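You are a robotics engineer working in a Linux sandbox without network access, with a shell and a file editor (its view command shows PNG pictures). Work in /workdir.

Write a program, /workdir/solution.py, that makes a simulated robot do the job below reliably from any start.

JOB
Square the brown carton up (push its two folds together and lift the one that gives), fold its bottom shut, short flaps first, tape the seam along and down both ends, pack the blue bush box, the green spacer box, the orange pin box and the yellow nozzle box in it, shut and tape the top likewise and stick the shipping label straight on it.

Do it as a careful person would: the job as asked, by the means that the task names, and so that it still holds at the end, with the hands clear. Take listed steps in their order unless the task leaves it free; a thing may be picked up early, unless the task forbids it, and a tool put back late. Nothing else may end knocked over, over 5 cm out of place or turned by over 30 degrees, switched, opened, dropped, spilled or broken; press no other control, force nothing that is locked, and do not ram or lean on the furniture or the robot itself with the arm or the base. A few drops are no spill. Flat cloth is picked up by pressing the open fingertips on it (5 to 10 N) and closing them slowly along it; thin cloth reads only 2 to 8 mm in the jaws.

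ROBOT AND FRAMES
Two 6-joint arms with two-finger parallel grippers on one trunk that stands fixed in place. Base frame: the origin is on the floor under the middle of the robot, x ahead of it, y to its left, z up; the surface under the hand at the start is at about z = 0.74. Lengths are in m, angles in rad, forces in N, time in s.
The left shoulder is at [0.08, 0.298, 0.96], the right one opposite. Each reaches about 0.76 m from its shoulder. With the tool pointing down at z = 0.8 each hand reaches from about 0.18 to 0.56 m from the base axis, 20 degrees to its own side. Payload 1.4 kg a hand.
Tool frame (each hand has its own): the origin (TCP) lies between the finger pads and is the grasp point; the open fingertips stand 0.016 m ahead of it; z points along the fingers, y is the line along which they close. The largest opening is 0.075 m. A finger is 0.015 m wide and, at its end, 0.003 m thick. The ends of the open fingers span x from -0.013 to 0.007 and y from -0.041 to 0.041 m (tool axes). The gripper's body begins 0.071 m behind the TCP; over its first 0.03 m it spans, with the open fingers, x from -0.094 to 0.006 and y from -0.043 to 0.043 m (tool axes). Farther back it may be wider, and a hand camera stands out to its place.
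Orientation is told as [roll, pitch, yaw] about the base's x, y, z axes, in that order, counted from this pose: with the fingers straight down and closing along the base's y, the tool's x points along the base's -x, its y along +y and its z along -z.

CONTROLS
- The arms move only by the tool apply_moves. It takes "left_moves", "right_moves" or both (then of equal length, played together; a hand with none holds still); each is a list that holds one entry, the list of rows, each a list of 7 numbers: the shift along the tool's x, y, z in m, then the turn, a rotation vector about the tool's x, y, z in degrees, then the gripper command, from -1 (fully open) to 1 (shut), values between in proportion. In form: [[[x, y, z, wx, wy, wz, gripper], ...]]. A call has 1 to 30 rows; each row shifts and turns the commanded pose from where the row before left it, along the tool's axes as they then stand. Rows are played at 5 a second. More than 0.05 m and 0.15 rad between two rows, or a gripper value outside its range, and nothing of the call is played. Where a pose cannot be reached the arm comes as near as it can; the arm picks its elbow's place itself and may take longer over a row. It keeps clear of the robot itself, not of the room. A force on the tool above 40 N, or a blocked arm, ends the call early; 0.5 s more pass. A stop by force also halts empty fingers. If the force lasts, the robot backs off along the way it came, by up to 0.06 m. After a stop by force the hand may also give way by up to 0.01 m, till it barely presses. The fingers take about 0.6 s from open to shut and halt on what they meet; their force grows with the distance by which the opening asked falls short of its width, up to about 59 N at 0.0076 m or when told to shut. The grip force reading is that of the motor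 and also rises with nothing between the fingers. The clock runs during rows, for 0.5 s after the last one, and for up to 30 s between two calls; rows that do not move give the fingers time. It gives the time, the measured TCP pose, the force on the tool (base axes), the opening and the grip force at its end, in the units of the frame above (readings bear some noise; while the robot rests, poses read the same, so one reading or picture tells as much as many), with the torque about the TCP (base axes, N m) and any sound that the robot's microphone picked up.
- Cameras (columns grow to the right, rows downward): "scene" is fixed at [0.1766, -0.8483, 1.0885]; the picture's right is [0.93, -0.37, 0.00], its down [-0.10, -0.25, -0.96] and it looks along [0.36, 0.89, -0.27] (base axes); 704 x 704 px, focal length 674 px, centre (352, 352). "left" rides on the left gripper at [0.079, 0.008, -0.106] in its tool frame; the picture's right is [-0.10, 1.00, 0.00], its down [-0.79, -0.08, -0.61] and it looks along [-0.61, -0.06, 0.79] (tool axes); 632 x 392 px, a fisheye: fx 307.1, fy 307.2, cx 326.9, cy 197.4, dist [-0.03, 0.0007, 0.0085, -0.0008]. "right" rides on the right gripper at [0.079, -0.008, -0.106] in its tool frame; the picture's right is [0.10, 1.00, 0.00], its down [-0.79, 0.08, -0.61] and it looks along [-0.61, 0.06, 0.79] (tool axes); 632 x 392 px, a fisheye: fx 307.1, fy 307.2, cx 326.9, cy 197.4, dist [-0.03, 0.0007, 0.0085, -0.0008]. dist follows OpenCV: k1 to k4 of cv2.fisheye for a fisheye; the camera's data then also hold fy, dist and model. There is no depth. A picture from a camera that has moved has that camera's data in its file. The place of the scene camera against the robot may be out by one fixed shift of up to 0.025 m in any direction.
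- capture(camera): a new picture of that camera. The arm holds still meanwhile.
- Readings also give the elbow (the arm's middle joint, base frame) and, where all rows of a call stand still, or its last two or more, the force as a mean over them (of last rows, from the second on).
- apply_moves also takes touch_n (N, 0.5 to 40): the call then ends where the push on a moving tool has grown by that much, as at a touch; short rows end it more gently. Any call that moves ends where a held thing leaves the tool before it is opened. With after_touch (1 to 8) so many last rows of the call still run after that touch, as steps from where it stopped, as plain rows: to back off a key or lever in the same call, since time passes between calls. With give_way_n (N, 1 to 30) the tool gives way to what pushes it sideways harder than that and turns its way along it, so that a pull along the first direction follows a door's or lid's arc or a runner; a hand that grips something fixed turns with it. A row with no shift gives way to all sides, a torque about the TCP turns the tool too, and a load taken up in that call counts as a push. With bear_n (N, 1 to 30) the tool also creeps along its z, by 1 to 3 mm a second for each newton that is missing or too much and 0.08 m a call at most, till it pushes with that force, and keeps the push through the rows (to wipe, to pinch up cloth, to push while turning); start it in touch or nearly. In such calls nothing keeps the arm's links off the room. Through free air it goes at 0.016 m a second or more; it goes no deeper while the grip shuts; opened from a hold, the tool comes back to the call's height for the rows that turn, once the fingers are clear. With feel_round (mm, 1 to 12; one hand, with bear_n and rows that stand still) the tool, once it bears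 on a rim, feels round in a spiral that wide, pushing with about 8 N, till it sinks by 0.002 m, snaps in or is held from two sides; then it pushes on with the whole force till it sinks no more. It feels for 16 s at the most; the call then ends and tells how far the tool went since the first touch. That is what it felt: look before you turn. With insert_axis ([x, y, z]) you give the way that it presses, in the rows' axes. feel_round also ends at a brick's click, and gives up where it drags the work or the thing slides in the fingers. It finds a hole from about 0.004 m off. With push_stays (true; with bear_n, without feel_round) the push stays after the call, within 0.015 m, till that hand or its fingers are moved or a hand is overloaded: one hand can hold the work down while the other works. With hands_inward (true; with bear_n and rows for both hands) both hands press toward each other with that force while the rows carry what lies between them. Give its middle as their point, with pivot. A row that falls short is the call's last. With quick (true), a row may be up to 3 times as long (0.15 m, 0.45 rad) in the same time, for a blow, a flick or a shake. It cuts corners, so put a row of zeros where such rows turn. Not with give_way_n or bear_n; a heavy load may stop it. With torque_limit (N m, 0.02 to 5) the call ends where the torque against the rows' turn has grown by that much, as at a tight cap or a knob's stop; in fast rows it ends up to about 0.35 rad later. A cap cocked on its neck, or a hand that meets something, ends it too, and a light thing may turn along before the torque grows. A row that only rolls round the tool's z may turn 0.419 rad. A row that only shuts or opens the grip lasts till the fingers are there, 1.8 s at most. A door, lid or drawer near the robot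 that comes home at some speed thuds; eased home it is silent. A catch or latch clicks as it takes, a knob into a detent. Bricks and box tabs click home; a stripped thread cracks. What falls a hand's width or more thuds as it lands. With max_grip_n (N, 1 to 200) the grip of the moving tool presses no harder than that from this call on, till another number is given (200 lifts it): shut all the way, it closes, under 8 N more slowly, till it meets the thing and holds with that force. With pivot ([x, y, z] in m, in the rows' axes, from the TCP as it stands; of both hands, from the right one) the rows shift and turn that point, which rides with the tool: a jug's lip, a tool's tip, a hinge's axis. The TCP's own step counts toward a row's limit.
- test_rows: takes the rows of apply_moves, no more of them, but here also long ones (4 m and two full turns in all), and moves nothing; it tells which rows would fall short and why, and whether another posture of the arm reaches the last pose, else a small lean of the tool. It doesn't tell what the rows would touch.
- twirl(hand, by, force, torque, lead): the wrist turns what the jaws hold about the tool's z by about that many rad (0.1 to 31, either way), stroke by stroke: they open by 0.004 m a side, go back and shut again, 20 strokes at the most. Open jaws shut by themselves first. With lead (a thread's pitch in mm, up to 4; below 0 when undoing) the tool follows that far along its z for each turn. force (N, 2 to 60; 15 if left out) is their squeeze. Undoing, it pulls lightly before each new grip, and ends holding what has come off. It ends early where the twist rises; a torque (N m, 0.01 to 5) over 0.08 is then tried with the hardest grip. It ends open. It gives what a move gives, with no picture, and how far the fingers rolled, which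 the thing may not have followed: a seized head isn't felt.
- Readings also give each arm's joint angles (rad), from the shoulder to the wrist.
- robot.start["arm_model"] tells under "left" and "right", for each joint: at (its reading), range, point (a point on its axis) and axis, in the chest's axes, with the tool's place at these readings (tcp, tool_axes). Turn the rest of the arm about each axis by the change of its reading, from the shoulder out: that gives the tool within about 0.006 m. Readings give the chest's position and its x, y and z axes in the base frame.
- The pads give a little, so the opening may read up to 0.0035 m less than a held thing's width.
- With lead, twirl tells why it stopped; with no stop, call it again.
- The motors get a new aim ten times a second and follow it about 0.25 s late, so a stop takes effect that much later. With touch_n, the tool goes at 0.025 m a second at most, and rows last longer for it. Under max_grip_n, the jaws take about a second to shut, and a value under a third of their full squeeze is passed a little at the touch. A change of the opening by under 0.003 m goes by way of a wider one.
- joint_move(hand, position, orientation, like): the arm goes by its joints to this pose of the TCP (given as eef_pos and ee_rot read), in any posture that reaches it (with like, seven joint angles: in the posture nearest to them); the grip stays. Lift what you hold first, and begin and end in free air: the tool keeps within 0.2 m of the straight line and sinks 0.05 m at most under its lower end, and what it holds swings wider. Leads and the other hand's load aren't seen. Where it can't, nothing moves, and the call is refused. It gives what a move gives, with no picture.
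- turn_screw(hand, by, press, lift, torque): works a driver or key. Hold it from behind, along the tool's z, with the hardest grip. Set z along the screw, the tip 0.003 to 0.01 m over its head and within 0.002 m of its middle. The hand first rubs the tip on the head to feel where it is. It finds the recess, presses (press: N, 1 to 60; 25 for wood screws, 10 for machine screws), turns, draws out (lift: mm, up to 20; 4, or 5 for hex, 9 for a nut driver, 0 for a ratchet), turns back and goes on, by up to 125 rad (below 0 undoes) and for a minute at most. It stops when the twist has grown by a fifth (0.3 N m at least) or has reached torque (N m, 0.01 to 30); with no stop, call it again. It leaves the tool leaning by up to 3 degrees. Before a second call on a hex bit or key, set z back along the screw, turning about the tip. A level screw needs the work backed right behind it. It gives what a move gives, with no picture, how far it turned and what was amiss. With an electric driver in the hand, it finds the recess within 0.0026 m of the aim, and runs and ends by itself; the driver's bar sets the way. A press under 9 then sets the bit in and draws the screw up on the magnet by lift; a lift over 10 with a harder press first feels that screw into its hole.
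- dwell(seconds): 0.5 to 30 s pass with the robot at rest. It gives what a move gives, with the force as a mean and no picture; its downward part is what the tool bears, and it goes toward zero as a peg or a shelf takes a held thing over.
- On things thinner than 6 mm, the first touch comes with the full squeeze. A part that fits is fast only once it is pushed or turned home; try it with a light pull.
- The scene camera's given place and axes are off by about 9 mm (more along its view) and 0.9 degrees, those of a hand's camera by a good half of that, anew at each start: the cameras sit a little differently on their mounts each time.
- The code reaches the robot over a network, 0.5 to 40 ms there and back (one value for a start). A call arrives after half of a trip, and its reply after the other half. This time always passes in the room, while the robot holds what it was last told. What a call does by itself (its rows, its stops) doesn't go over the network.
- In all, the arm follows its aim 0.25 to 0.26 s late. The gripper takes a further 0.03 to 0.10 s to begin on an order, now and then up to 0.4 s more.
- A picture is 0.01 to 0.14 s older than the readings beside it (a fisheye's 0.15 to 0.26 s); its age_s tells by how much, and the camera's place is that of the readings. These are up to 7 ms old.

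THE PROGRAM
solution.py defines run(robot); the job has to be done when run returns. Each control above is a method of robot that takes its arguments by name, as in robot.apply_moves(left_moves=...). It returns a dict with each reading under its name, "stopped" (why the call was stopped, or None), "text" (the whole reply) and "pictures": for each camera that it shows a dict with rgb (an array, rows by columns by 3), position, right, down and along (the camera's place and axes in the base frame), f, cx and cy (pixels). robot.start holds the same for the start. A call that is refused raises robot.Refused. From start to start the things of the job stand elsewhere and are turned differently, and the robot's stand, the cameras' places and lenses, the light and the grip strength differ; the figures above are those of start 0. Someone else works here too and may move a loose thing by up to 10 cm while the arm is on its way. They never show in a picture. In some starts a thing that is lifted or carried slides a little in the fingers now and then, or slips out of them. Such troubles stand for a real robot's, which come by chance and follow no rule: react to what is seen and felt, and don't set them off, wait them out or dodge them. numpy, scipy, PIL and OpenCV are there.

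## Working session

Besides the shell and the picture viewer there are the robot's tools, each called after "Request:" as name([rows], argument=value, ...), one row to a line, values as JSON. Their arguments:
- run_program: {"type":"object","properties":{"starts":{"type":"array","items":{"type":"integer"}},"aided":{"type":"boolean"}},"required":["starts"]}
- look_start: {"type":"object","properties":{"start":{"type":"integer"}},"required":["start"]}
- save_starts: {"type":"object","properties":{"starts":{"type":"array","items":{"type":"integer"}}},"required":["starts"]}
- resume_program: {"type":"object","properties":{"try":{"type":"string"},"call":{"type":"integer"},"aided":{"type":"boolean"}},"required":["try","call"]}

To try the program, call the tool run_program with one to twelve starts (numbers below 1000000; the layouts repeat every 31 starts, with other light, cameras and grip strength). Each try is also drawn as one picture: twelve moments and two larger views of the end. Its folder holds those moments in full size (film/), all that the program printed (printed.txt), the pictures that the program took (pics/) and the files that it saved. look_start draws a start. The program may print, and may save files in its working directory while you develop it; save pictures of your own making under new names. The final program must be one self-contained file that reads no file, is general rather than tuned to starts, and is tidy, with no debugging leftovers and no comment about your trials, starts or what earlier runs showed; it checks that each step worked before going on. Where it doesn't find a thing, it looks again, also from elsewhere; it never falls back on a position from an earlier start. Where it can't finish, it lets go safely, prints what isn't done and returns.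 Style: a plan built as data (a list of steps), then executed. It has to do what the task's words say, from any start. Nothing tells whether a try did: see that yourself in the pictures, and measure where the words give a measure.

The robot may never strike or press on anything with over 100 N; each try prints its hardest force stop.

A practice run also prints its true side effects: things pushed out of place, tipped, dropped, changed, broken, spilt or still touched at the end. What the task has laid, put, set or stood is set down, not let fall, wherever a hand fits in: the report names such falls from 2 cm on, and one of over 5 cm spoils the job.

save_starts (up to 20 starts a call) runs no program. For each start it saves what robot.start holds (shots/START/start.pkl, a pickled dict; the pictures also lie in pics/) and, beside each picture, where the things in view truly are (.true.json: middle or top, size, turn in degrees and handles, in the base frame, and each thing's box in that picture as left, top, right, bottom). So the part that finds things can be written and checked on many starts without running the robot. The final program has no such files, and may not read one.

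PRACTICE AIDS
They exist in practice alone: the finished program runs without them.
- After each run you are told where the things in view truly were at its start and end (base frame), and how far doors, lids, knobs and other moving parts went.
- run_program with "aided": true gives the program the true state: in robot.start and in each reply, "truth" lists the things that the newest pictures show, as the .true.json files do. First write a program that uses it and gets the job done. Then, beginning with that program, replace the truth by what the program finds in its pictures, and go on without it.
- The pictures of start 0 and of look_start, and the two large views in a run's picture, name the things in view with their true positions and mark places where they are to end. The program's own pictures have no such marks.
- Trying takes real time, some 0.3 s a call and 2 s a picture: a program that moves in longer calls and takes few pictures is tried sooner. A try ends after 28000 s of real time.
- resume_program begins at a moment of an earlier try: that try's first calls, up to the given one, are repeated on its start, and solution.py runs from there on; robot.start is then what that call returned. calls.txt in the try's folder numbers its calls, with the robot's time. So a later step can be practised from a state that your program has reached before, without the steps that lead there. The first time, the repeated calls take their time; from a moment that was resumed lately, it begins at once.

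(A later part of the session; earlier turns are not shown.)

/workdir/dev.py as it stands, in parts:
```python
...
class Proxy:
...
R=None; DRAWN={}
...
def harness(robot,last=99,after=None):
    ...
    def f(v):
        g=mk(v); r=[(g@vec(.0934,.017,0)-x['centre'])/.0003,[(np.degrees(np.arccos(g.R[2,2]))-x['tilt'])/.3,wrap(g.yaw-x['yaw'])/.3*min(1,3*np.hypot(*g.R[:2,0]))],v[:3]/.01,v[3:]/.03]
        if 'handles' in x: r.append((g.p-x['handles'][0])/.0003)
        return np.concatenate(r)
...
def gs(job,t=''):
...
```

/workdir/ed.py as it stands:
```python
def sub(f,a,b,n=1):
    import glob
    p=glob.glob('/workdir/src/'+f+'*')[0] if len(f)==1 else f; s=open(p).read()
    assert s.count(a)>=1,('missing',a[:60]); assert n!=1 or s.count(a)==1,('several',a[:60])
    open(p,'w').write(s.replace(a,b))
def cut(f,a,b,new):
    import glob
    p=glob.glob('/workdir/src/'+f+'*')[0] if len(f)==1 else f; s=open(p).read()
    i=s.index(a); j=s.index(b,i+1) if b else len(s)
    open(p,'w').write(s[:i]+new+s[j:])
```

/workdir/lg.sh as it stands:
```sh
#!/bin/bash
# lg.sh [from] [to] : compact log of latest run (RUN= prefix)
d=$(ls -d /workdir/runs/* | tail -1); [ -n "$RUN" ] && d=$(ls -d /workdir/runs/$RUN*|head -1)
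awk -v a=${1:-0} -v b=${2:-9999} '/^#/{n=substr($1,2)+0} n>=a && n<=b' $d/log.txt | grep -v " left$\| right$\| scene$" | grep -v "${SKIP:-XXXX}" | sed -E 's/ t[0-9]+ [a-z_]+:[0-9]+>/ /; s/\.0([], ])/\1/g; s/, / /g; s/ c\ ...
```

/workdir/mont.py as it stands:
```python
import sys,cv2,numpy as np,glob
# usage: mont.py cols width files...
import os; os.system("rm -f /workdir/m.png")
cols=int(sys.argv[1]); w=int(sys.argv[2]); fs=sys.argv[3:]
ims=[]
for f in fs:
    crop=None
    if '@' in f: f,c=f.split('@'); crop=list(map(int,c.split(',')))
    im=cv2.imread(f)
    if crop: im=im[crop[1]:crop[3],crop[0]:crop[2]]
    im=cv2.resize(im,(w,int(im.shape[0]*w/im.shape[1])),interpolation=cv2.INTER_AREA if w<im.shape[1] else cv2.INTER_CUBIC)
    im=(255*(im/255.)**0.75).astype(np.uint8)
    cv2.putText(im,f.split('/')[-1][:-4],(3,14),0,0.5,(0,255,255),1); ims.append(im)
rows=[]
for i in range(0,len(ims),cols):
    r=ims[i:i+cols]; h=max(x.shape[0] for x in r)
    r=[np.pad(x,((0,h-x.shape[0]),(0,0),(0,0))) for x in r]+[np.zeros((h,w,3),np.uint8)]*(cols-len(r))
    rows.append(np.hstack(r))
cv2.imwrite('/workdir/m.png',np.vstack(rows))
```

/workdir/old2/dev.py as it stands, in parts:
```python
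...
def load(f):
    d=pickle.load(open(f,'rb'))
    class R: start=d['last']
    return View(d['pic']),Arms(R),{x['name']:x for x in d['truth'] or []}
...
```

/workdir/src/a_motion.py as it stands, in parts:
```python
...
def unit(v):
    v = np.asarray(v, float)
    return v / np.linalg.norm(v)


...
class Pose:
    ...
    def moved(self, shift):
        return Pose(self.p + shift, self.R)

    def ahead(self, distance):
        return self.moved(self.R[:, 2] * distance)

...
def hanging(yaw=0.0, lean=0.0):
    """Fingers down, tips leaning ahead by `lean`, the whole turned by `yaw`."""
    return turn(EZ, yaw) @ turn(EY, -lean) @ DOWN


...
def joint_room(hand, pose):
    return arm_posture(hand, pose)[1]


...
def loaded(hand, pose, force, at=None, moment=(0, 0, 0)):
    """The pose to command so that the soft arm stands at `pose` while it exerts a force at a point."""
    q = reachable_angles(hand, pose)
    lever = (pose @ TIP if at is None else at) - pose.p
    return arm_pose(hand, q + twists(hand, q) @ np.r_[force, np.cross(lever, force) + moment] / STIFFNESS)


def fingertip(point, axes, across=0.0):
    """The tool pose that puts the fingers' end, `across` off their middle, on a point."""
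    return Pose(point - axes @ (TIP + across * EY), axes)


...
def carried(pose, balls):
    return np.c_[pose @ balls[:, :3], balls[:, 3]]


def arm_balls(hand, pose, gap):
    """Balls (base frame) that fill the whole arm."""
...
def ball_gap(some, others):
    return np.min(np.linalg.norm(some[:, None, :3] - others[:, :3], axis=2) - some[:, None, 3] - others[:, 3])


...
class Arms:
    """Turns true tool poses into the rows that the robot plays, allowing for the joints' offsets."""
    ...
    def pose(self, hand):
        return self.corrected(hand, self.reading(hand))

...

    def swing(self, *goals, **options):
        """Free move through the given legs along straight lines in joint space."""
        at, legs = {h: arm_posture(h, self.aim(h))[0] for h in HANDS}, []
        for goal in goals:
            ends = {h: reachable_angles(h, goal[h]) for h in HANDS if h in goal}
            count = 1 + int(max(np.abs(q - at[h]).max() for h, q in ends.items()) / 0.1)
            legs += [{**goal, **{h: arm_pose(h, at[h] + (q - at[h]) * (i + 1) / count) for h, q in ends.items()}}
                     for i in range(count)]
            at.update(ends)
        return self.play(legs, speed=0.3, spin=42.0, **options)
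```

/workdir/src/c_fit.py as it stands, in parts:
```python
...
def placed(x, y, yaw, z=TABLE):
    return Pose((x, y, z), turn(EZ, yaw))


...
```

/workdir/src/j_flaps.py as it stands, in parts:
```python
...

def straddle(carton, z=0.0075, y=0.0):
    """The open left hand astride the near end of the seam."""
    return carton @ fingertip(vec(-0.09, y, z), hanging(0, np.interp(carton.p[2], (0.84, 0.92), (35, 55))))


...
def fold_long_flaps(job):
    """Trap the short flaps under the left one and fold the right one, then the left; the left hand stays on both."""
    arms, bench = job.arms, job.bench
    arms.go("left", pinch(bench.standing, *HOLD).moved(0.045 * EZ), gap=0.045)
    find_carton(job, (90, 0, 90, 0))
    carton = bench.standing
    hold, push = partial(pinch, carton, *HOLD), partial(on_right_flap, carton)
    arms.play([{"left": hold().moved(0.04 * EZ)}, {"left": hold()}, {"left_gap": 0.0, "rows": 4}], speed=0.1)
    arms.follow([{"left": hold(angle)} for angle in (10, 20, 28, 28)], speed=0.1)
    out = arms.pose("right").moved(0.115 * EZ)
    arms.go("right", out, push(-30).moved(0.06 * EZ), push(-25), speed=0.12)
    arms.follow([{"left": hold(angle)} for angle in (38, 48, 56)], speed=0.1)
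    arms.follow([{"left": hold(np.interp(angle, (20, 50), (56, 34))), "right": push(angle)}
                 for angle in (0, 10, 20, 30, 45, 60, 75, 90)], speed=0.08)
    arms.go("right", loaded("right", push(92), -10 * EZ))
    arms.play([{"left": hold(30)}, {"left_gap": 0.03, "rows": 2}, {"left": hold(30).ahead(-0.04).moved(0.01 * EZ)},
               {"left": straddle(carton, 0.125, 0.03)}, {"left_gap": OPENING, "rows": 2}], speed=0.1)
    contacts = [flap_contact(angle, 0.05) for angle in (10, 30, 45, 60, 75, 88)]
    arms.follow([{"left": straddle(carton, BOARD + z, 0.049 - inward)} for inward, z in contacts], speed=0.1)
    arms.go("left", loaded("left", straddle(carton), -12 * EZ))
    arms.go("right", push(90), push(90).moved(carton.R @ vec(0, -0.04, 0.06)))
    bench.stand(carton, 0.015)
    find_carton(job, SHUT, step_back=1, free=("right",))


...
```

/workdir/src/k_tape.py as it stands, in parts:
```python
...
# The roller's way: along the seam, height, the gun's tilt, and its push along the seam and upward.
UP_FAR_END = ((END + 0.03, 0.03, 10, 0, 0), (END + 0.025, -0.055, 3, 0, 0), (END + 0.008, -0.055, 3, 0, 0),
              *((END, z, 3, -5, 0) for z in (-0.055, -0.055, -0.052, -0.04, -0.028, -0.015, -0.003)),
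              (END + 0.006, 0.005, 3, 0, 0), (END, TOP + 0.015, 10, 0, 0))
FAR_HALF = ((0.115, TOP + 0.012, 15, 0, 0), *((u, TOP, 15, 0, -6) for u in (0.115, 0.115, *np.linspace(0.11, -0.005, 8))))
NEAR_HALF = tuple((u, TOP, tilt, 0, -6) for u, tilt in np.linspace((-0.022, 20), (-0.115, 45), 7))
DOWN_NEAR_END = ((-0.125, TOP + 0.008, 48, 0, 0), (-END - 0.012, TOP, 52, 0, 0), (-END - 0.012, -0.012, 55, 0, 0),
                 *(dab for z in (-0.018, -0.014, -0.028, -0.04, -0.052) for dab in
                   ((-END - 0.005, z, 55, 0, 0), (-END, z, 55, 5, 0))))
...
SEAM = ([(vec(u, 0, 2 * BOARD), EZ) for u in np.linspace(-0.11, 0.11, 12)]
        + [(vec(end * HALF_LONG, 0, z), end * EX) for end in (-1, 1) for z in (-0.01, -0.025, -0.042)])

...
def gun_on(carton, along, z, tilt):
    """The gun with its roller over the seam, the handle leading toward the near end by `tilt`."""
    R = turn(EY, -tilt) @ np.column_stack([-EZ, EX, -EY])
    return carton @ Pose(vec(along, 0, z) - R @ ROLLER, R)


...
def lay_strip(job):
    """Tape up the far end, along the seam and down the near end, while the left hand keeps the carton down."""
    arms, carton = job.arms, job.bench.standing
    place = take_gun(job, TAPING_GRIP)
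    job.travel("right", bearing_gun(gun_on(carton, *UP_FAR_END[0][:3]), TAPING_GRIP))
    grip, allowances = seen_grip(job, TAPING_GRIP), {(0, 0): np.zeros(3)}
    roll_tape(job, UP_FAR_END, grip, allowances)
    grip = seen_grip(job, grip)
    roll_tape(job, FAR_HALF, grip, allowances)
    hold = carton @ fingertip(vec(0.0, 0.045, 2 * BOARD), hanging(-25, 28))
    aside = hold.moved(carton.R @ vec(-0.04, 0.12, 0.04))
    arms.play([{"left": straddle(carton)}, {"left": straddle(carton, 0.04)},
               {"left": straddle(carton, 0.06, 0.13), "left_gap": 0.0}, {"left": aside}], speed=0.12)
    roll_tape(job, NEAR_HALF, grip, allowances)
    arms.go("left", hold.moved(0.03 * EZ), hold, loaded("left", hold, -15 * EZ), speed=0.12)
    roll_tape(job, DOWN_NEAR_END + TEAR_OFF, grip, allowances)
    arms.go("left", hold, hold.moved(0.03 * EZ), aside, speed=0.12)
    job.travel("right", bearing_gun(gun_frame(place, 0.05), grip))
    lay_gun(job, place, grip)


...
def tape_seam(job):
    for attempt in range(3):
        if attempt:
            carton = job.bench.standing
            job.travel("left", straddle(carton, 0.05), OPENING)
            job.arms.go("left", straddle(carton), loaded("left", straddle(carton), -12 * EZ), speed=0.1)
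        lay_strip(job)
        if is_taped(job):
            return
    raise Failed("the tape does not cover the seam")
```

Request:
resume_program(try="063_start1", call=354, aided=true)

```text
start 1: the program ran to its end; ended at 711 s after 97 calls; force stops 0; side effects: pk gun is still touched; picture: runs/064_start1/film.png
truly, at the start (base frame, m): brown carton middle [0.4, -0.095, 0.742], turned -90.0 degrees; blue bush box middle [0.31, 0.274, 0.759], turned 6.0 degrees; brown carton inside top [0.355, -0.095, 0.828], turned -90.0 degrees; green spacer box middle [0.295, 0.195, 0.757], turned -87.0 degrees; orange pin box middle [0.35, 0.132, 0.755], turned 84.0 degrees; yellow nozzle box middle [0.468, 0.174, 0.758], turned -122.0 degrees; shipping label middle [0.57, 0.155, 0.815], turned -90.0 degrees; brown carton left bottom flap middle [0.31, -0.06, 0.749], turned to 0.0 degrees (shut 90.0, open 0.0); brown carton front bottom flap middle [0.306, -0.095, 0.742], turned to 0.0 degrees (shut 90.0, open 0.0); brown carton left wall middle [0.4, -0.06, 0.749], turned to 2.0 degrees (shut 90.0, open 0.0); brown carton back bottom flap middle [0.306, -0.265, 0.752], turned to 0.0 degrees (shut 90.0, open 0.0); brown carton back wall middle [0.4, -0.265, 0.752], turned to 178.0 degrees (shut 90.0, open 0.0); brown carton left top flap middle [0.49, -0.06, 0.749], turned to 0.0 degrees (shut 90.0, open 0.0); brown carton front top flap middle [0.494, -0.095, 0.742], turned to 0.0 degrees (shut 90.0, open 0.0); brown carton right bottom flap middle [0.31, -0.3, 0.745], turned to -0.0 degrees (shut 90.0, open 0.0); notes bin middle [0.47, 0.365, 0.802], turned -90.0 degrees
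truly, at the end (base frame, m): brown carton middle [0.366, -0.193, 0.792], turned 157.0 degrees; shipping label middle [0.57, 0.155, 0.815], turned -90.0 degrees; brown carton right top flap middle [0.328, -0.085, 0.835], turned to 94.8 degrees (shut 90.0, open 0.0); red tape gun middle [0.405, -0.117, 1.007], turned -6.0 degrees; brown carton right wall middle [0.289, -0.067, 0.792], turned to 91.5 degrees (shut 90.0, open 0.0); brown carton front top flap middle [0.382, -0.153, 0.843], turned to 90.3 degrees (shut 90.0, open 0.0); brown carton back top flap middle [0.42, -0.074, 0.843], turned to 89.6 degrees (shut 90.0, open 0.0); brown carton right bottom flap middle [0.328, -0.085, 0.745], turned to 89.8 degrees (shut 90.0, open 0.0); brown carton back wall middle [0.437, -0.034, 0.792], turned to 88.5 degrees (shut 90.0, open 0.0); brown carton front bottom flap middle [0.382, -0.153, 0.742], turned to 90.0 degrees (shut 90.0, open 0.0); brown carton left top flap middle [0.474, -0.143, 0.839], turned to 90.1 degrees (shut 90.0, open 0.0); brown carton left wall middle [0.514, -0.16, 0.792], turned to 91.5 degrees (shut 90.0, open 0.0); label feeder middle [0.596, 0.155, 0.777], turned -90.0 degrees
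truly, parts that move: brown carton left bottom flap turns from 90 (shut) to 0 (open) degrees: 0 at the start, 0 to 94.7 on the way, 89.7 at the end; brown carton front bottom flap turns from 90 (shut) to 0 (open) degrees: 0 at the start, 0 to 90.1 on the way, 90 at the end; brown carton left wall turns from 90 (shut) to 0 (open) degrees: 2 at the start, 2 to 91.7 on the way, 91.5 at the end; brown carton back bottom flap turns from 90 (shut) to 0 (open) degrees: 0 at the start, 0 to 90 on the way, 90 at the end; brown carton back wall turns from 90 (shut) to 0 (open) degrees: 178 at the start, 88.3 to 178 on the way, 88.5 at the end; brown carton left top flap turns from 90 (shut) to 0 (open) degrees: 0 at the start, -0.5 to 98.3 on the way, 90.1 at the end; brown carton front top flap turns from 90 (shut) to 0 (open) degrees: 0 at the start, 0 to 90.3 on the way, 90.3 at the end; brown carton right bottom flap turns from 90 (shut) to 0 (open) degrees: -0 at the start, -0 to 89.8 on the way, 89.8 at the end
from 063_start1/state_13_354_582.7.pk 0.0121
ok 13 fold_flaps #411 t651 c[365 -192 792] t90 btf=86 fbf=90 ftf=90 ltf=90 rbf=90 rtf=95 rw=92
  NOTE #431 t693 lay_strip:130>roll_tape:116 heard: snap, rip
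  NOTE #450 t710 tape_seam:177>lay_strip:135 left hand out of reach, approached as far as the arm can: row 4 (row 4: the arm would meet the other arm; short by 0.003 m and 0.0
  NOTE #451 t711 lay_strip:137>roll_tape:116 right hand out of reach, approached as far as the arm can: row 1 (row 1: the arm would meet the other arm; short by 0.011 m and 0.
FAILED 14 #451 the tape gun was held up
```

```bash
cd /workdir; sed -i 's/s\/w0 \/\/g;/s\/w0 \/\/g; s\/ [a-z]bf=90\/\/g;/' lg.sh; SKIP=":75" W=150 ./lg.sh 0 425
```

```text
== 13 fold the top shut
   fit card [398 -121] [-24 1 1 0 -1 -2 90 88 90 88] a0.87 n544
#360 :88 |l [245 -76 905] F[0 1 1] |r [536 -191 908] F[2 1 1] rw=92
#361 :88 |l [263 -83 909] F[-1 -4 -1] |r [514 -179 912] F[5 1 0] rtf=4 rw=92
#362 :88 |l [273 -88 908] F[-5 4 -1] |r [504 -176 912] F[6 -1 2] ltf=8 rtf=11 rw=92
#363 :88 |l [283 -90 906] F[-7 6 1] |r [494 -172 910] F[7 0 0] ltf=15 rtf=21 rw=92
#364 :88 |l [295 -94 901] F[-6 3 1] |r [486 -171 904] F[6 -1 3] ltf=20 rtf=36 rw=92
#365 :88 |l [315 -100 896] F[-6 4 1] |r [473 -166 896] F[8 0 3] ltf=39 rtf=54 rw=92
#366 :88 |l [320 -103 888] F[-5 6 3] |r [460 -163 886] F[6 -1 2] ltf=57 rtf=63 rw=92
#367 :88 |l [326 -106 876] F[-5 5 3] |r [452 -161 875] F[5 -1 4] ltf=71 rtf=77 rw=92
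#368 :88 |l [331 -110 864] F[-1 1 4] |r [447 -159 861] F[2 -1 5] ltf=85 rtf=90 rw=92
#369 :88 |l [332 -111 853] F[0 -3 4] |r [445 -158 849] F[1 -1 4] ltf=97 rtf=100 rw=92
#370 :91 |l [341 -99 839] F[1 -1 3] ltf=97 rtf=112 rw=92
#371 :91 |l [334 -84 820] F[1 0 2] ltf=97 rtf=131 rw=92
#372 :91 |l [321 -82 806] F[4 -4 0] ltf=97 rtf=149 rw=92
#373 :91 |l [312 -79 801] F[-1 3 2] ltf=97 rtf=158 rw=92
#374 :91 |l [312 -78 801] F[2 0 2] ltf=97 rtf=158 rw=92
#375 :92 |l [326 -84 954] F[0 0 -1] ltf=98 rtf=95 rw=92
#376 :98 |l [345 0 956] F[0 0 2] w45.4 ltf=98 rtf=95 rw=92
   fit card [395 -120] [-23 1 90 1 90 -2 90 90 90 90] a0.83 n336
#380 :102 |l [339 0 912] F[1 0 0] w2.7 ltf=98 rtf=95 rw=92
#381 :103 |l [333 -11 913] F[2 -1 0] w2.7 btf=10 ltf=98 rtf=95 rw=92
#382 :103 |l [329 -21 909] F[-1 3 0] w2.9 btf=20 ltf=98 rtf=95 rw=92
#383 :103 |l [325 -30 906] F[0 2 0] w2.9 btf=29 ltf=98 rtf=95 rw=92
#384 :103 |l [325 -30 906] F[0 1 -2] w2.9 c[361 -195 793] t89 btf=29 ltf=98 rtf=95 rw=92
#385 :105 |r [327 -227 911] F[0 -1 1] c[361 -195 793] t89 btf=29 ltf=88 rtf=95 rw=92
#386 :106 |l [321 -40 902] F[-2 4 2] w2.9 c[361 -195 792] t88 btf=38 ltf=88 rtf=95 rw=92
#387 :106 |l [320 -48 896] F[-2 4 1] w2.9 c[362 -197 792] t88 btf=47 ltf=89 rtf=95 rw=92
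#388 :106 |l [316 -54 888] F[-2 4 0] w2.9 c[362 -197 792] t88 btf=55 ltf=89 rtf=95 rw=92
#389 :107 |l [316 -56 888] F[-1 3 1] w2.9 |r [338 -205 916] F[-2 1 -1] c[363 -198 792] t88 btf=56 ltf=89 rtf=95 rw=92
#390 :107 |l [317 -54 884] F[0 2 1] w2.9 |r [342 -196 916] F[-3 -2 0] btf=57 ftf=6 ltf=89 rtf=95 rw=92
#391 :107 |l [317 -54 884] F[0 2 0] w2.7 |r [346 -185 914] F[-1 -5 3] btf=57 ftf=14 ltf=89 rtf=95 rw=92
#392 :107 |l [320 -47 890] F[2 2 0] w2.7 |r [352 -172 912] F[-2 -4 5] btf=51 ftf=24 ltf=89 rtf=95 rw=92
#393 :107 |l [323 -38 898] F[2 0 -1] w2.7 |r [357 -159 904] F[-2 -5 6] btf=40 ftf=37 ltf=88 rtf=95 rw=92
#394 :107 |l [324 -35 900] F[1 1 -1] w2.7 |r [362 -147 890] F[-3 -4 5] btf=37 ftf=55 ltf=88 rtf=95 rw=92
#395 :107 |l [323 -34 900] F[0 0 0] w2.7 |r [364 -142 878] F[0 0 7] btf=36 ftf=67 ltf=88 rtf=95 rw=92
#396 :107 |l [323 -35 901] F[-1 1 0] w2.9 |r [365 -143 862] F[0 2 6] btf=36 ftf=82 ltf=89 rtf=95 rw=92
#397 :109 |r [362 -146 854] F[-1 2 9] btf=36 ftf=90 ltf=90 rtf=95 rw=92
#398 :110 |l [318 -56 971] F[0 0 0] w74.7 btf=29 ftf=90 ltf=90 rtf=95 rw=92
#399 :113 |l [321 -40 906] F[0 -1 1] w74.7 btf=29 ftf=90 ltf=90 rtf=95 rw=92
#400 :113 |l [316 -51 899] F[-2 4 0] w74.9 btf=30 ftf=90 ltf=90 rtf=95 rw=92
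#401 :113 |l [314 -58 894] F[-2 6 4] w74.9 btf=40 ftf=90 ltf=90 rtf=95 rw=92
#402 :113 |l [310 -66 885] F[-1 6 6] w75 btf=55 ftf=90 ltf=90 rtf=95 rw=92
#403 :113 |l [309 -73 874] F[2 5 8] w75 btf=74 ftf=90 ltf=90 rtf=95 rw=92
#404 :113 |l [308 -78 866] F[0 9 19] w74.6 btf=85 ftf=90 ltf=90 rtf=95 rw=92
#405 :114 |l [309 -73 860] F[-4 5 26] w74.6 btf=86 ftf=90 ltf=90 rtf=95 rw=92
#406 :115 |r [346 -184 916] F[0 1 -2] btf=86 ftf=90 ltf=90 rtf=95 rw=92
   fit card [400 -119] [-23 1 90 88 90 87 90 90 90 90] a0.83 n612
#411 t651 :3 btf=86 ftf=90 ltf=90 rtf=95 rw=92
== 14 tape the top
   fit red [323 -540] [36] a0.43 n124
   fit red [236 -570] [87] a0.08 n59
   fit red [342 -518] [39] a0.60 n125
   fit red [360 -506] [39] a0.90 n123
   fit red [361 -505] [36] a0.90 n121
#418 :73 |r [399 -482 758] F[-1 1 2] w49.8 btf=86 ftf=90 ltf=90 rtf=95 rw=92
#419 :74 |r [399 -484 757] F[-1 -1 3] w21.8 btf=86 ftf=90 ltf=90 rtf=95 rw=92
#420 :76 |r [400 -482 769] F[1 -1 -7] w21.8 btf=86 ftf=90 ltf=90 rtf=95 rw=92
   fit red [2 -1] [3.554] a0.73 n100
#425 :116 |r [560 -170 1067] F[3 -1 -3] w21.8 btf=87 ftf=90 ltf=90 rtf=95 rw=92
```

```bash
cd /workdir; W=140 ./lg.sh 426 460 | sed 's/ ftf=90//; s/ ltf=90 rtf=95 rw=9.//; s/ w21.8//'; cat > s4.py <<'E'
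from sim import *
for w in ((.4,-.119,-23),(.39,-.12,-28),(.39,-.12,-33),(.47,-.05,-28)):
  for z in (.923,.84):
    C=placed(*w,z); o=''
    P=[arm_balls('right',gun_on(C,*x[:3])@TAPING_GRIP,.022) for x in NEAR_HALF[-1:]+DOWN_NEAR_END[::3]+TEAR_OFF]
    G=[carried(gun_on(C,*x[:3]),GUN_BALLS) for x in NEAR_HALF[-1:]+DOWN_NEAR_END[::3]+TEAR_OFF]
    for u,y,yaw,lean in ((0,.045,-25,28),(.03,.06,-25,28),(.03,.06,-60,35),(.05,.06,-40,40),(.03,.06,-60,45)):
        h=C@fingertip(vec(u,y,.007),hanging(yaw,lean)); L=arm_balls('left',h,0.)
        o+=' | %d %d r%d'%(1000*min(ball_gap(L,p) for p in P),1000*min(ball_gap(L,p) for p in G),100*joint_room('left',h))
    print(w,z,o)
E
python3 s4.py
```

```text
#426 :116 |r [576 -177 979] F[-2 0 -4] btf=87
#427 :116 |r [559 -172 979] F[6 -2 -4] btf=87
#428 :116 |r [550 -168 978] F[4 -3 -2] btf=87heard: rip
#429 :116 |r [549 -168 978] F[9 -2 -5] btf=87
#430 :116 |r [549 -168 980] F[4 -1 -6] btf=87
#431 :116 |r [549 -167 994] F[5 -4 -6] btf=87heard: snap rip
#432 :116 |r [550 -166 1006] F[4 -2 -5] btf=87
#433 :116 |r [550 -166 1020] F[5 -1 -5] btf=87heard: rip
#434 :116 |r [550 -166 1031] F[5 -2 -6] btf=87
#435 :116 |r [559 -172 1040] F[3 0 -2] btf=87
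#436 :116 |r [529 -160 1070] F[4 -1 -2] btf=87
   fit red [0 0] [2.244] a0.73 n96
#439 :116 |r [494 -146 1067] F[4 0 -3] btf=87
#440 :116 |r [494 -146 1052] F[-3 -2 3] btf=90heard: rip
#441 :116 |r [499 -146 1052] F[-4 0 4] btf=90
#442 :116 |r [496 -146 1052] F[2 0 2] btf=90
#443 :116 |r [479 -141 1052] F[3 -1 2] btf=90
#444 :116 |r [460 -132 1052] F[4 0 1] btf=90heard: rip
#445 :116 |r [442 -125 1052] F[2 -2 2] btf=90
#446 :116 |r [426 -118 1052] F[2 -1 1] btf=90heard: rip
#447 :116 |r [410 -112 1052] F[3 0 2] btf=90
#448 :116 |r [395 -105 1052] F[2 0 2] btf=90heard: rip
#449 :116 |r [380 -99 1052] F[3 -1 2] btf=90
#450 :135 |l [312 -81 882] F[0 0 -1] w74.7 btf=90left hand out of reach approached as far as the arm can: row 4 (
#451 :116 |r [380 -99 1053] F[2 0 2] btf=90right hand out of reach approached as far as the arm can: row 1 
(0.4, -0.119, -23) 0.923  | 61 29 r63 | 79 55 r34 | 107 86 r42 | 102 78 r76 | 122 86 r88
(0.4, -0.119, -23) 0.84  | 60 29 r95 | 77 59 r78 | 106 88 r84 | 99 78 r115 | 120 86 r99
(0.39, -0.12, -28) 0.923  | 52 28 r64 | 68 49 r34 | 96 81 r35 | 90 72 r71 | 110 86 r81
(0.39, -0.12, -28) 0.84  | 51 28 r95 | 67 54 r78 | 95 85 r77 | 88 74 r110 | 109 86 r95
(0.39, -0.12, -33) 0.923  | 38 24 r59 | 56 40 r24 | 82 71 r16 | 77 65 r57 | 96 86 r60
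(0.39, -0.12, -33) 0.84  | 38 27 r93 | 54 47 r68 | 79 76 r59 | 75 68 r96 | 95 86 r90
(0.47, -0.05, -28) 0.923  | 23 16 r43 | 39 27 r4 | 52 56 r-14 | 58 52 r29 | 74 68 r23
(0.47, -0.05, -28) 0.84  | 21 20 r87 | 33 35 r48 | 59 59 r28 | 55 56 r69 | 75 71 r62
```

```bash
cd /workdir; cat > /tmp/e.py <<'E'
from ed import *
sub('k','np.linspace(0.11, -0.005, 8)','np.linspace(0.11, 0.03, 6)')
sub('k','np.linspace((-0.022, 20), (-0.115, 45), 7)','np.linspace((0.015, 17), (-0.115, 45), 9)')
sub('k','vec(0.0, 0.045, 2 * BOARD), hanging(-25, 28)','vec(0.03, 0.055, 2 * BOARD), hanging(-45, 37)')
sub('k','''{"left": straddle(carton)}, {"left": straddle(carton, 0.04)},
               {"left": straddle(carton, 0.06, 0.13), "left_gap": 0.0}''','''{"left": straddle(carton)}, {"left": straddle(carton).ahead(-0.03)},
               {"left": straddle(carton, 0.02, 0.14).ahead(-0.03), "left_gap": 0.0}''')
sub('j','(10, 30, 45, 60, 75, 88)','(10, 30, 45, 58, 68, 76, 82, 85, 86)')
E
PYTHONPATH=. python3 /tmp/e.py
cat >> dev.py <<'E'
def trace_gun():
    _go=Arms.go
    def go(self,hand,*a,**k):
        r=_go(self,hand,*a,**k)
        if 'roll_tape' in [f.name for f in traceback.extract_stack()]: gs(R.job,str(R.n))
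        return r
    Arms.go=go
_tc=tape_contrast
def tape_contrast(*a):
    r=_tc(*a)
    if R: R.log.write(('%.2f'%r if r is not None else '-')+(' ' if a[2] is not SEAM[-1][0] else ' contrast\n'))
    return r
E
cat > solution.py <<'E'
import sys; sys.path.insert(0,'/workdir')
from dev import *
def run(robot): trace_gun(); harness(robot)
E
```

```text
(no output)
```

Request:
resume_program(try="063_start1", call=354, aided=true)

```text
start 1: the program ran to its end; ended at 778 s after 136 calls; force stops 0; side effects: none; picture: runs/065_start1/film.png
truly, at the start (base frame, m): brown carton middle [0.4, -0.095, 0.742], turned -90.0 degrees; blue bush box middle [0.31, 0.274, 0.759], turned 6.0 degrees; brown carton inside top [0.355, -0.095, 0.828], turned -90.0 degrees; green spacer box middle [0.295, 0.195, 0.757], turned -87.0 degrees; orange pin box middle [0.35, 0.132, 0.755], turned 84.0 degrees; yellow nozzle box middle [0.468, 0.174, 0.758], turned -122.0 degrees; shipping label middle [0.57, 0.155, 0.815], turned -90.0 degrees; brown carton left bottom flap middle [0.31, -0.06, 0.749], turned to 0.0 degrees (shut 90.0, open 0.0); brown carton front bottom flap middle [0.306, -0.095, 0.742], turned to 0.0 degrees (shut 90.0, open 0.0); brown carton left wall middle [0.4, -0.06, 0.749], turned to 2.0 degrees (shut 90.0, open 0.0); brown carton back bottom flap middle [0.306, -0.265, 0.752], turned to 0.0 degrees (shut 90.0, open 0.0); brown carton back wall middle [0.4, -0.265, 0.752], turned to 178.0 degrees (shut 90.0, open 0.0); brown carton left top flap middle [0.49, -0.06, 0.749], turned to 0.0 degrees (shut 90.0, open 0.0); brown carton front top flap middle [0.494, -0.095, 0.742], turned to 0.0 degrees (shut 90.0, open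 0.0); brown carton right bottom flap middle [0.31, -0.3, 0.745], turned to -0.0 degrees (shut 90.0, open 0.0); notes bin middle [0.47, 0.365, 0.802], turned -90.0 degrees
truly, at the end (base frame, m): brown carton middle [0.363, -0.194, 0.792], turned 157.0 degrees; shipping label middle [0.57, 0.155, 0.815], turned -90.0 degrees; brown carton right top flap middle [0.326, -0.085, 0.834], turned to 96.3 degrees (shut 90.0, open 0.0); brown carton right wall middle [0.287, -0.067, 0.792], turned to 91.5 degrees (shut 90.0, open 0.0); red tape gun middle [0.428, -0.44, 0.769], turned 37.0 degrees; brown carton back top flap middle [0.418, -0.076, 0.843], turned to 90.3 degrees (shut 90.0, open 0.0); brown carton front top flap middle [0.38, -0.155, 0.843], turned to 90.2 degrees (shut 90.0, open 0.0); brown carton left wall middle [0.511, -0.163, 0.792], turned to 91.5 degrees (shut 90.0, open 0.0); brown carton back wall middle [0.435, -0.037, 0.792], turned to 88.5 degrees (shut 90.0, open 0.0); brown carton left top flap middle [0.472, -0.145, 0.839], turned to 90.0 degrees (shut 90.0, open 0.0); brown carton front bottom flap middle [0.38, -0.155, 0.742], turned to 90.0 degrees (shut 90.0, open 0.0); carton leaflet middle [0.769, -0.22, 0.873], turned -90.0 degrees; large parcel tape roll middle [0.54, -0.7, 0.764], turned -90.0 degrees; label feeder middle [0.596, 0.155, 0.777], turned -90.0 degrees; returns bin middle [0.8, -0.64, 0.802], turned 0.0 degrees; small parcel tape roll middle [0.35, -0.71, 0.764], turned -90.0 degrees
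truly, parts that move: brown carton left bottom flap turns from 90 (shut) to 0 (open) degrees: 0 at the start, 0 to 89.7 on the way, 89.7 at the end; brown carton front bottom flap turns from 90 (shut) to 0 (open) degrees: 0 at the start, 0 to 90 on the way, 90 at the end; brown carton left wall turns from 90 (shut) to 0 (open) degrees: 2 at the start, 2 to 91.7 on the way, 91.5 at the end; brown carton back bottom flap turns from 90 (shut) to 0 (open) degrees: 0 at the start, 0 to 90 on the way, 90 at the end; brown carton back wall turns from 90 (shut) to 0 (open) degrees: 178 at the start, 88.3 to 178 on the way, 88.5 at the end; brown carton left top flap turns from 90 (shut) to 0 (open) degrees: 0 at the start, -0.5 to 97.9 on the way, 90 at the end; brown carton front top flap turns from 90 (shut) to 0 (open) degrees: 0 at the start, 0 to 90.3 on the way, 90.2 at the end; brown carton right bottom flap turns from 90 (shut) to 0 (open) degrees: -0 at the start, -0 to 89.8 on the way, 89.7 at the end
from 063_start1/state_13_354_582.7.pk 0.0121
ok 13 fold_flaps #414 t653 c[362 -193 792] t90 btf=90 fbf=90 ftf=90 ltf=90 rbf=90 rtf=96 rw=92
  NOTE #434 t695 lay_strip:130>roll_tape:116 heard: snap, rip
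  NOTE #474 t740 lay_strip:139>roll_tape:116 heard: snap, rip
  NOTE #477 t746 lay_strip:139>roll_tape:116 heard: snap
ok 14 tape_seam #490 t778 c[363 -194 792] t90 btf=90 fbf=90 ftf=90 ltf=90 rtf=96 rw=92
```

```bash
cd /workdir; W=90 ./lg.sh 403 409; ./lg.sh | grep contrast; cat $(ls -d runs/*|tail -1)/gun.txt | sed 's/ s-*[01] h-*[01]//; s/ r\[[^]]*\]//' | head -48
```

```text
#403 :113 |l [310 -71 880] F[0 5 8] w75 btf=64 ftf=90 ltf=90 rtf=96 rw=92
#404 :113 |l [308 -74 871] F[2 5 9] w75 btf=79 ftf=90 ltf=90 rtf=96 rw=92
#405 :113 |l [305 -82 868] F[2 4 7] w75 btf=87 ftf=90 ltf=90 rtf=96 rw=92
#406 :113 |l [304 -83 866] F[1 4 11] w74.9 btf=89 ftf=90 ltf=90 rtf=96 rw=92
#407 :113 |l [304 -83 865] F[-1 9 14] w74.6 btf=89 ftf=90 ltf=90 rtf=96 rw=92
#408 :114 |l [305 -79 858] F[-4 5 26] w74.6 btf=90 ftf=90 ltf=90 rtf=96 rw=92
#409 :115 |r [347 -183 916] F[1 2 -1] btf=90 ftf=90 ltf=90 rtf=96 rw=92
0.35 0.34 0.33 0.32 0.39 0.38 0.37 0.38 0.37 0.37 0.38 0.39 0.38 0.34 0.19 0.14 0.12 0.10 contrast
428 true[162 9 33] t9 c[-2 -82 -47]  E[0 -2 2]
429 true[159 7 -52] t3 c[-2 -82 -47]  E[0 -1 1]
430 true[142 4 -54] t2 c[-2 -82 -47]  E[0 -2 2]
431 true[137 3 -52] t3 c[-2 -82 -47] heard: rip E[-5 -2 2]
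432 true[137 3 -53] t3 c[-2 -82 -47]  E[-5 -2 2]
433 true[135 2 -51] t3 c[-2 -82 -47]  E[-5 -3 4]
434 true[137 2 -38] t3 c[-2 -82 -47] heard: snap, rip E[-5 -2 3]
435 true[135 2 -25] t3 c[-2 -82 -47]  E[-5 -1 2]
436 true[135 2 -14] t3 c[-2 -82 -47] heard: rip E[-5 -2 3]
437 true[136 3 -2] t3 c[-2 -82 -47]  E[-5 -3 4]
438 true[142 7 7] t3 c[-2 -82 -47]  E[0 -2 2]
439 true[132 3 37] t9 c[-2 -82 -47]  E[0 -1 1]
442 true[109 2 32] t14 c[-2 -82 -47]  E[0 -2 2]
443 true[102 -2 17] t12 c[-2 -82 -47] heard: rip E[0 1 -5]
444 true[119 6 17] t14 c[-2 -82 -47]  E[0 -1 -5]
445 true[119 5 17] s-1 h2 t15 c[-2 -82 -47]  E[-1 -4 -2]
446 true[101 0 17] t16 c[-2 -82 -47]  E[-2 -3 -1]
447 true[81 0 17] s-0 h2 t17 c[-2 -82 -47] heard: rip E[-2 -3 -1]
448 true[63 2 17] t17 c[-2 -82 -47]  E[-2 -3 -2]
449 true[45 2 17] t16 c[-2 -82 -47] heard: rip E[-2 -3 -2]
450 true[30 2 17] t16 c[-2 -82 -47] heard: rip E[-2 -4 0]
452 true[11 2 16] t18 c[-2 -82 -47] heard: rip E[-1 -2 -3]
453 true[-5 3 17] t21 c[-2 -82 -47] heard: rip E[-1 -3 -2]
454 true[-19 2 17] t24 c[-2 -82 -47]  E[-1 -3 -3]
455 true[-33 0 17] t28 c[-2 -82 -47] heard: rip E[-3 -5 -1]
456 true[-52 1 17] t32 c[-2 -82 -47] heard: rip E[-3 -5 0]
457 true[-72 0 17] t35 c[-2 -82 -47] heard: rip E[1 1 -7]
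458 true[-85 2 18] t38 c[-2 -82 -47] heard: rip E[0 -1 -5]
459 true[-98 2 17] t42 c[-2 -82 -47]  E[-4 -5 0]
460 true[-118 0 17] t45 c[-2 -82 -47] heard: rip E[-1 -1 -4]
462 true[-132 2 31] t48 c[-2 -82 -47]  E[1 0 -1]
463 true[-151 1 22] s-0 h2 t53 c[-2 -82 -47]  E[0 -1 0]
464 true[-153 4 -12] s-0 h2 t55 c[-2 -82 -47]  E[-3 -3 3]
465 true[-145 2 -16] t55 c[-2 -82 -47]  E[-1 -1 1]
466 true[-137 -2 -12] t56 c[-2 -82 -47] heard: rip E[5 1 -1]
467 true[-146 1 -11] t55 c[-2 -82 -47]  E[0 0 0]
468 true[-136 3 -14] t54 c[-2 -82 -47]  E[7 1 -2]
469 true[-147 -3 -28] t55 c[-2 -82 -47]  E[-3 -3 3]
470 true[-137 -2 -30] t54 c[-2 -82 -47] heard: rip E[7 1 -2]
471 true[-146 -6 -39] t55 c[-2 -82 -47]  E[-2 -2 1]
472 true[-137 -4 -42] t54 c[-2 -82 -47] heard: rip E[5 -1 -1]
473 true[-148 -7 -53] t55 c[-2 -82 -47]  E[0 -1 0]
474 true[-137 -5 -54] t54 c[-1 -82 -47] heard: snap, rip E[8 3 -2]
475 true[-162 -6 -49] s1 h-2 t49 c[-1 -82 -47]  E[0 -1 0]
476 true[-189 -6 -3] s2 h-0 t20 c[-1 -82 -47]  E[-1 -3 2]
477 true[-172 -10 94] s2 h-0 t20 c[-1 -82 -47] heard: snap E[0 0 -1]
```

```bash
cd /workdir; cat > /tmp/e.py <<'E'
from ed import *
sub('k','(END + 0.025, -0.055, 3, 0, 0), (END + 0.008, -0.055, 3, 0, 0)','(END + 0.025, -0.041, 3, 0, 0), (END + 0.008, -0.041, 3, 0, 0)')
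sub('k','(-0.055, -0.055, -0.052, -0.04, -0.028, -0.015, -0.003)','(-0.041, -0.041, -0.036, -0.025, -0.014, -0.003)')
sub('k','(-0.018, -0.014, -0.028, -0.04, -0.052)','(-0.016, -0.011, -0.022, -0.031, -0.04)')
sub('k','(-0.01, -0.025, -0.042)','(-0.008, -0.023, -0.038)')
sub('a','''    def swing(self''','''    def bear(self, hand, pose, force):
        """Press with a force on a surface that lies about where the pose has the fingertips."""
        self.go(hand, pose, loaded(hand, pose, 0.6 * force), speed=0.08)
        met = pose.moved(unit(force) * (unit(force) @ (self.pose(hand) @ TIP - pose @ TIP)))
        self.go(hand, loaded(hand, met, force), speed=0.08)
        return met

    def swing(self''')
sub('j','arms.go("left", loaded("left", straddle(carton), -12 * EZ))','arms.bear("left", straddle(carton), -14 * EZ)')
sub('j','def straddle(carton, z=0.0075','def straddle(carton, z=0.009')
sub('k','job.arms.go("left", straddle(carton), loaded("left", straddle(carton), -12 * EZ), speed=0.1)','job.arms.bear("left", straddle(carton), -14 * EZ)')
sub('k','''arms.go("left", hold.moved(0.03 * EZ), hold, loaded("left", hold, -15 * EZ), speed=0.12)''','''arms.go("left", hold.moved(0.03 * EZ), speed=0.12)
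    arms.bear("left", hold, -15 * EZ)''')
E
PYTHONPATH=. python3 /tmp/e.py; cd runs/065*; ls o48*; cd ../..; python3 mont.py 2 800 runs/065*/o48*_right.png runs/065*/o48*_left.png start0/pics/000_scene.png@520,220,704,420 runs/063*/o341_left.png; python3 - <<'E'
import json,glob
for x in json.load(open(glob.glob('/workdir/shots/1/pics/*scene.true.json')[0]))[:0]: pass
import pickle
T=pickle.load(open(glob.glob('/workdir/runs/065*/state_15*')[0],'rb').name,'rb')) if 0 else None
E
```

```text
o487_left.png
o488_right.png
o489_scene.png  File "<stdin>", line 4
    T=pickle.load(open(glob.glob('/workdir/runs/065*/state_15*')[0],'rb').name,'rb')) if 0 else None
                                                                                    ^
SyntaxError: unmatched ')'
```

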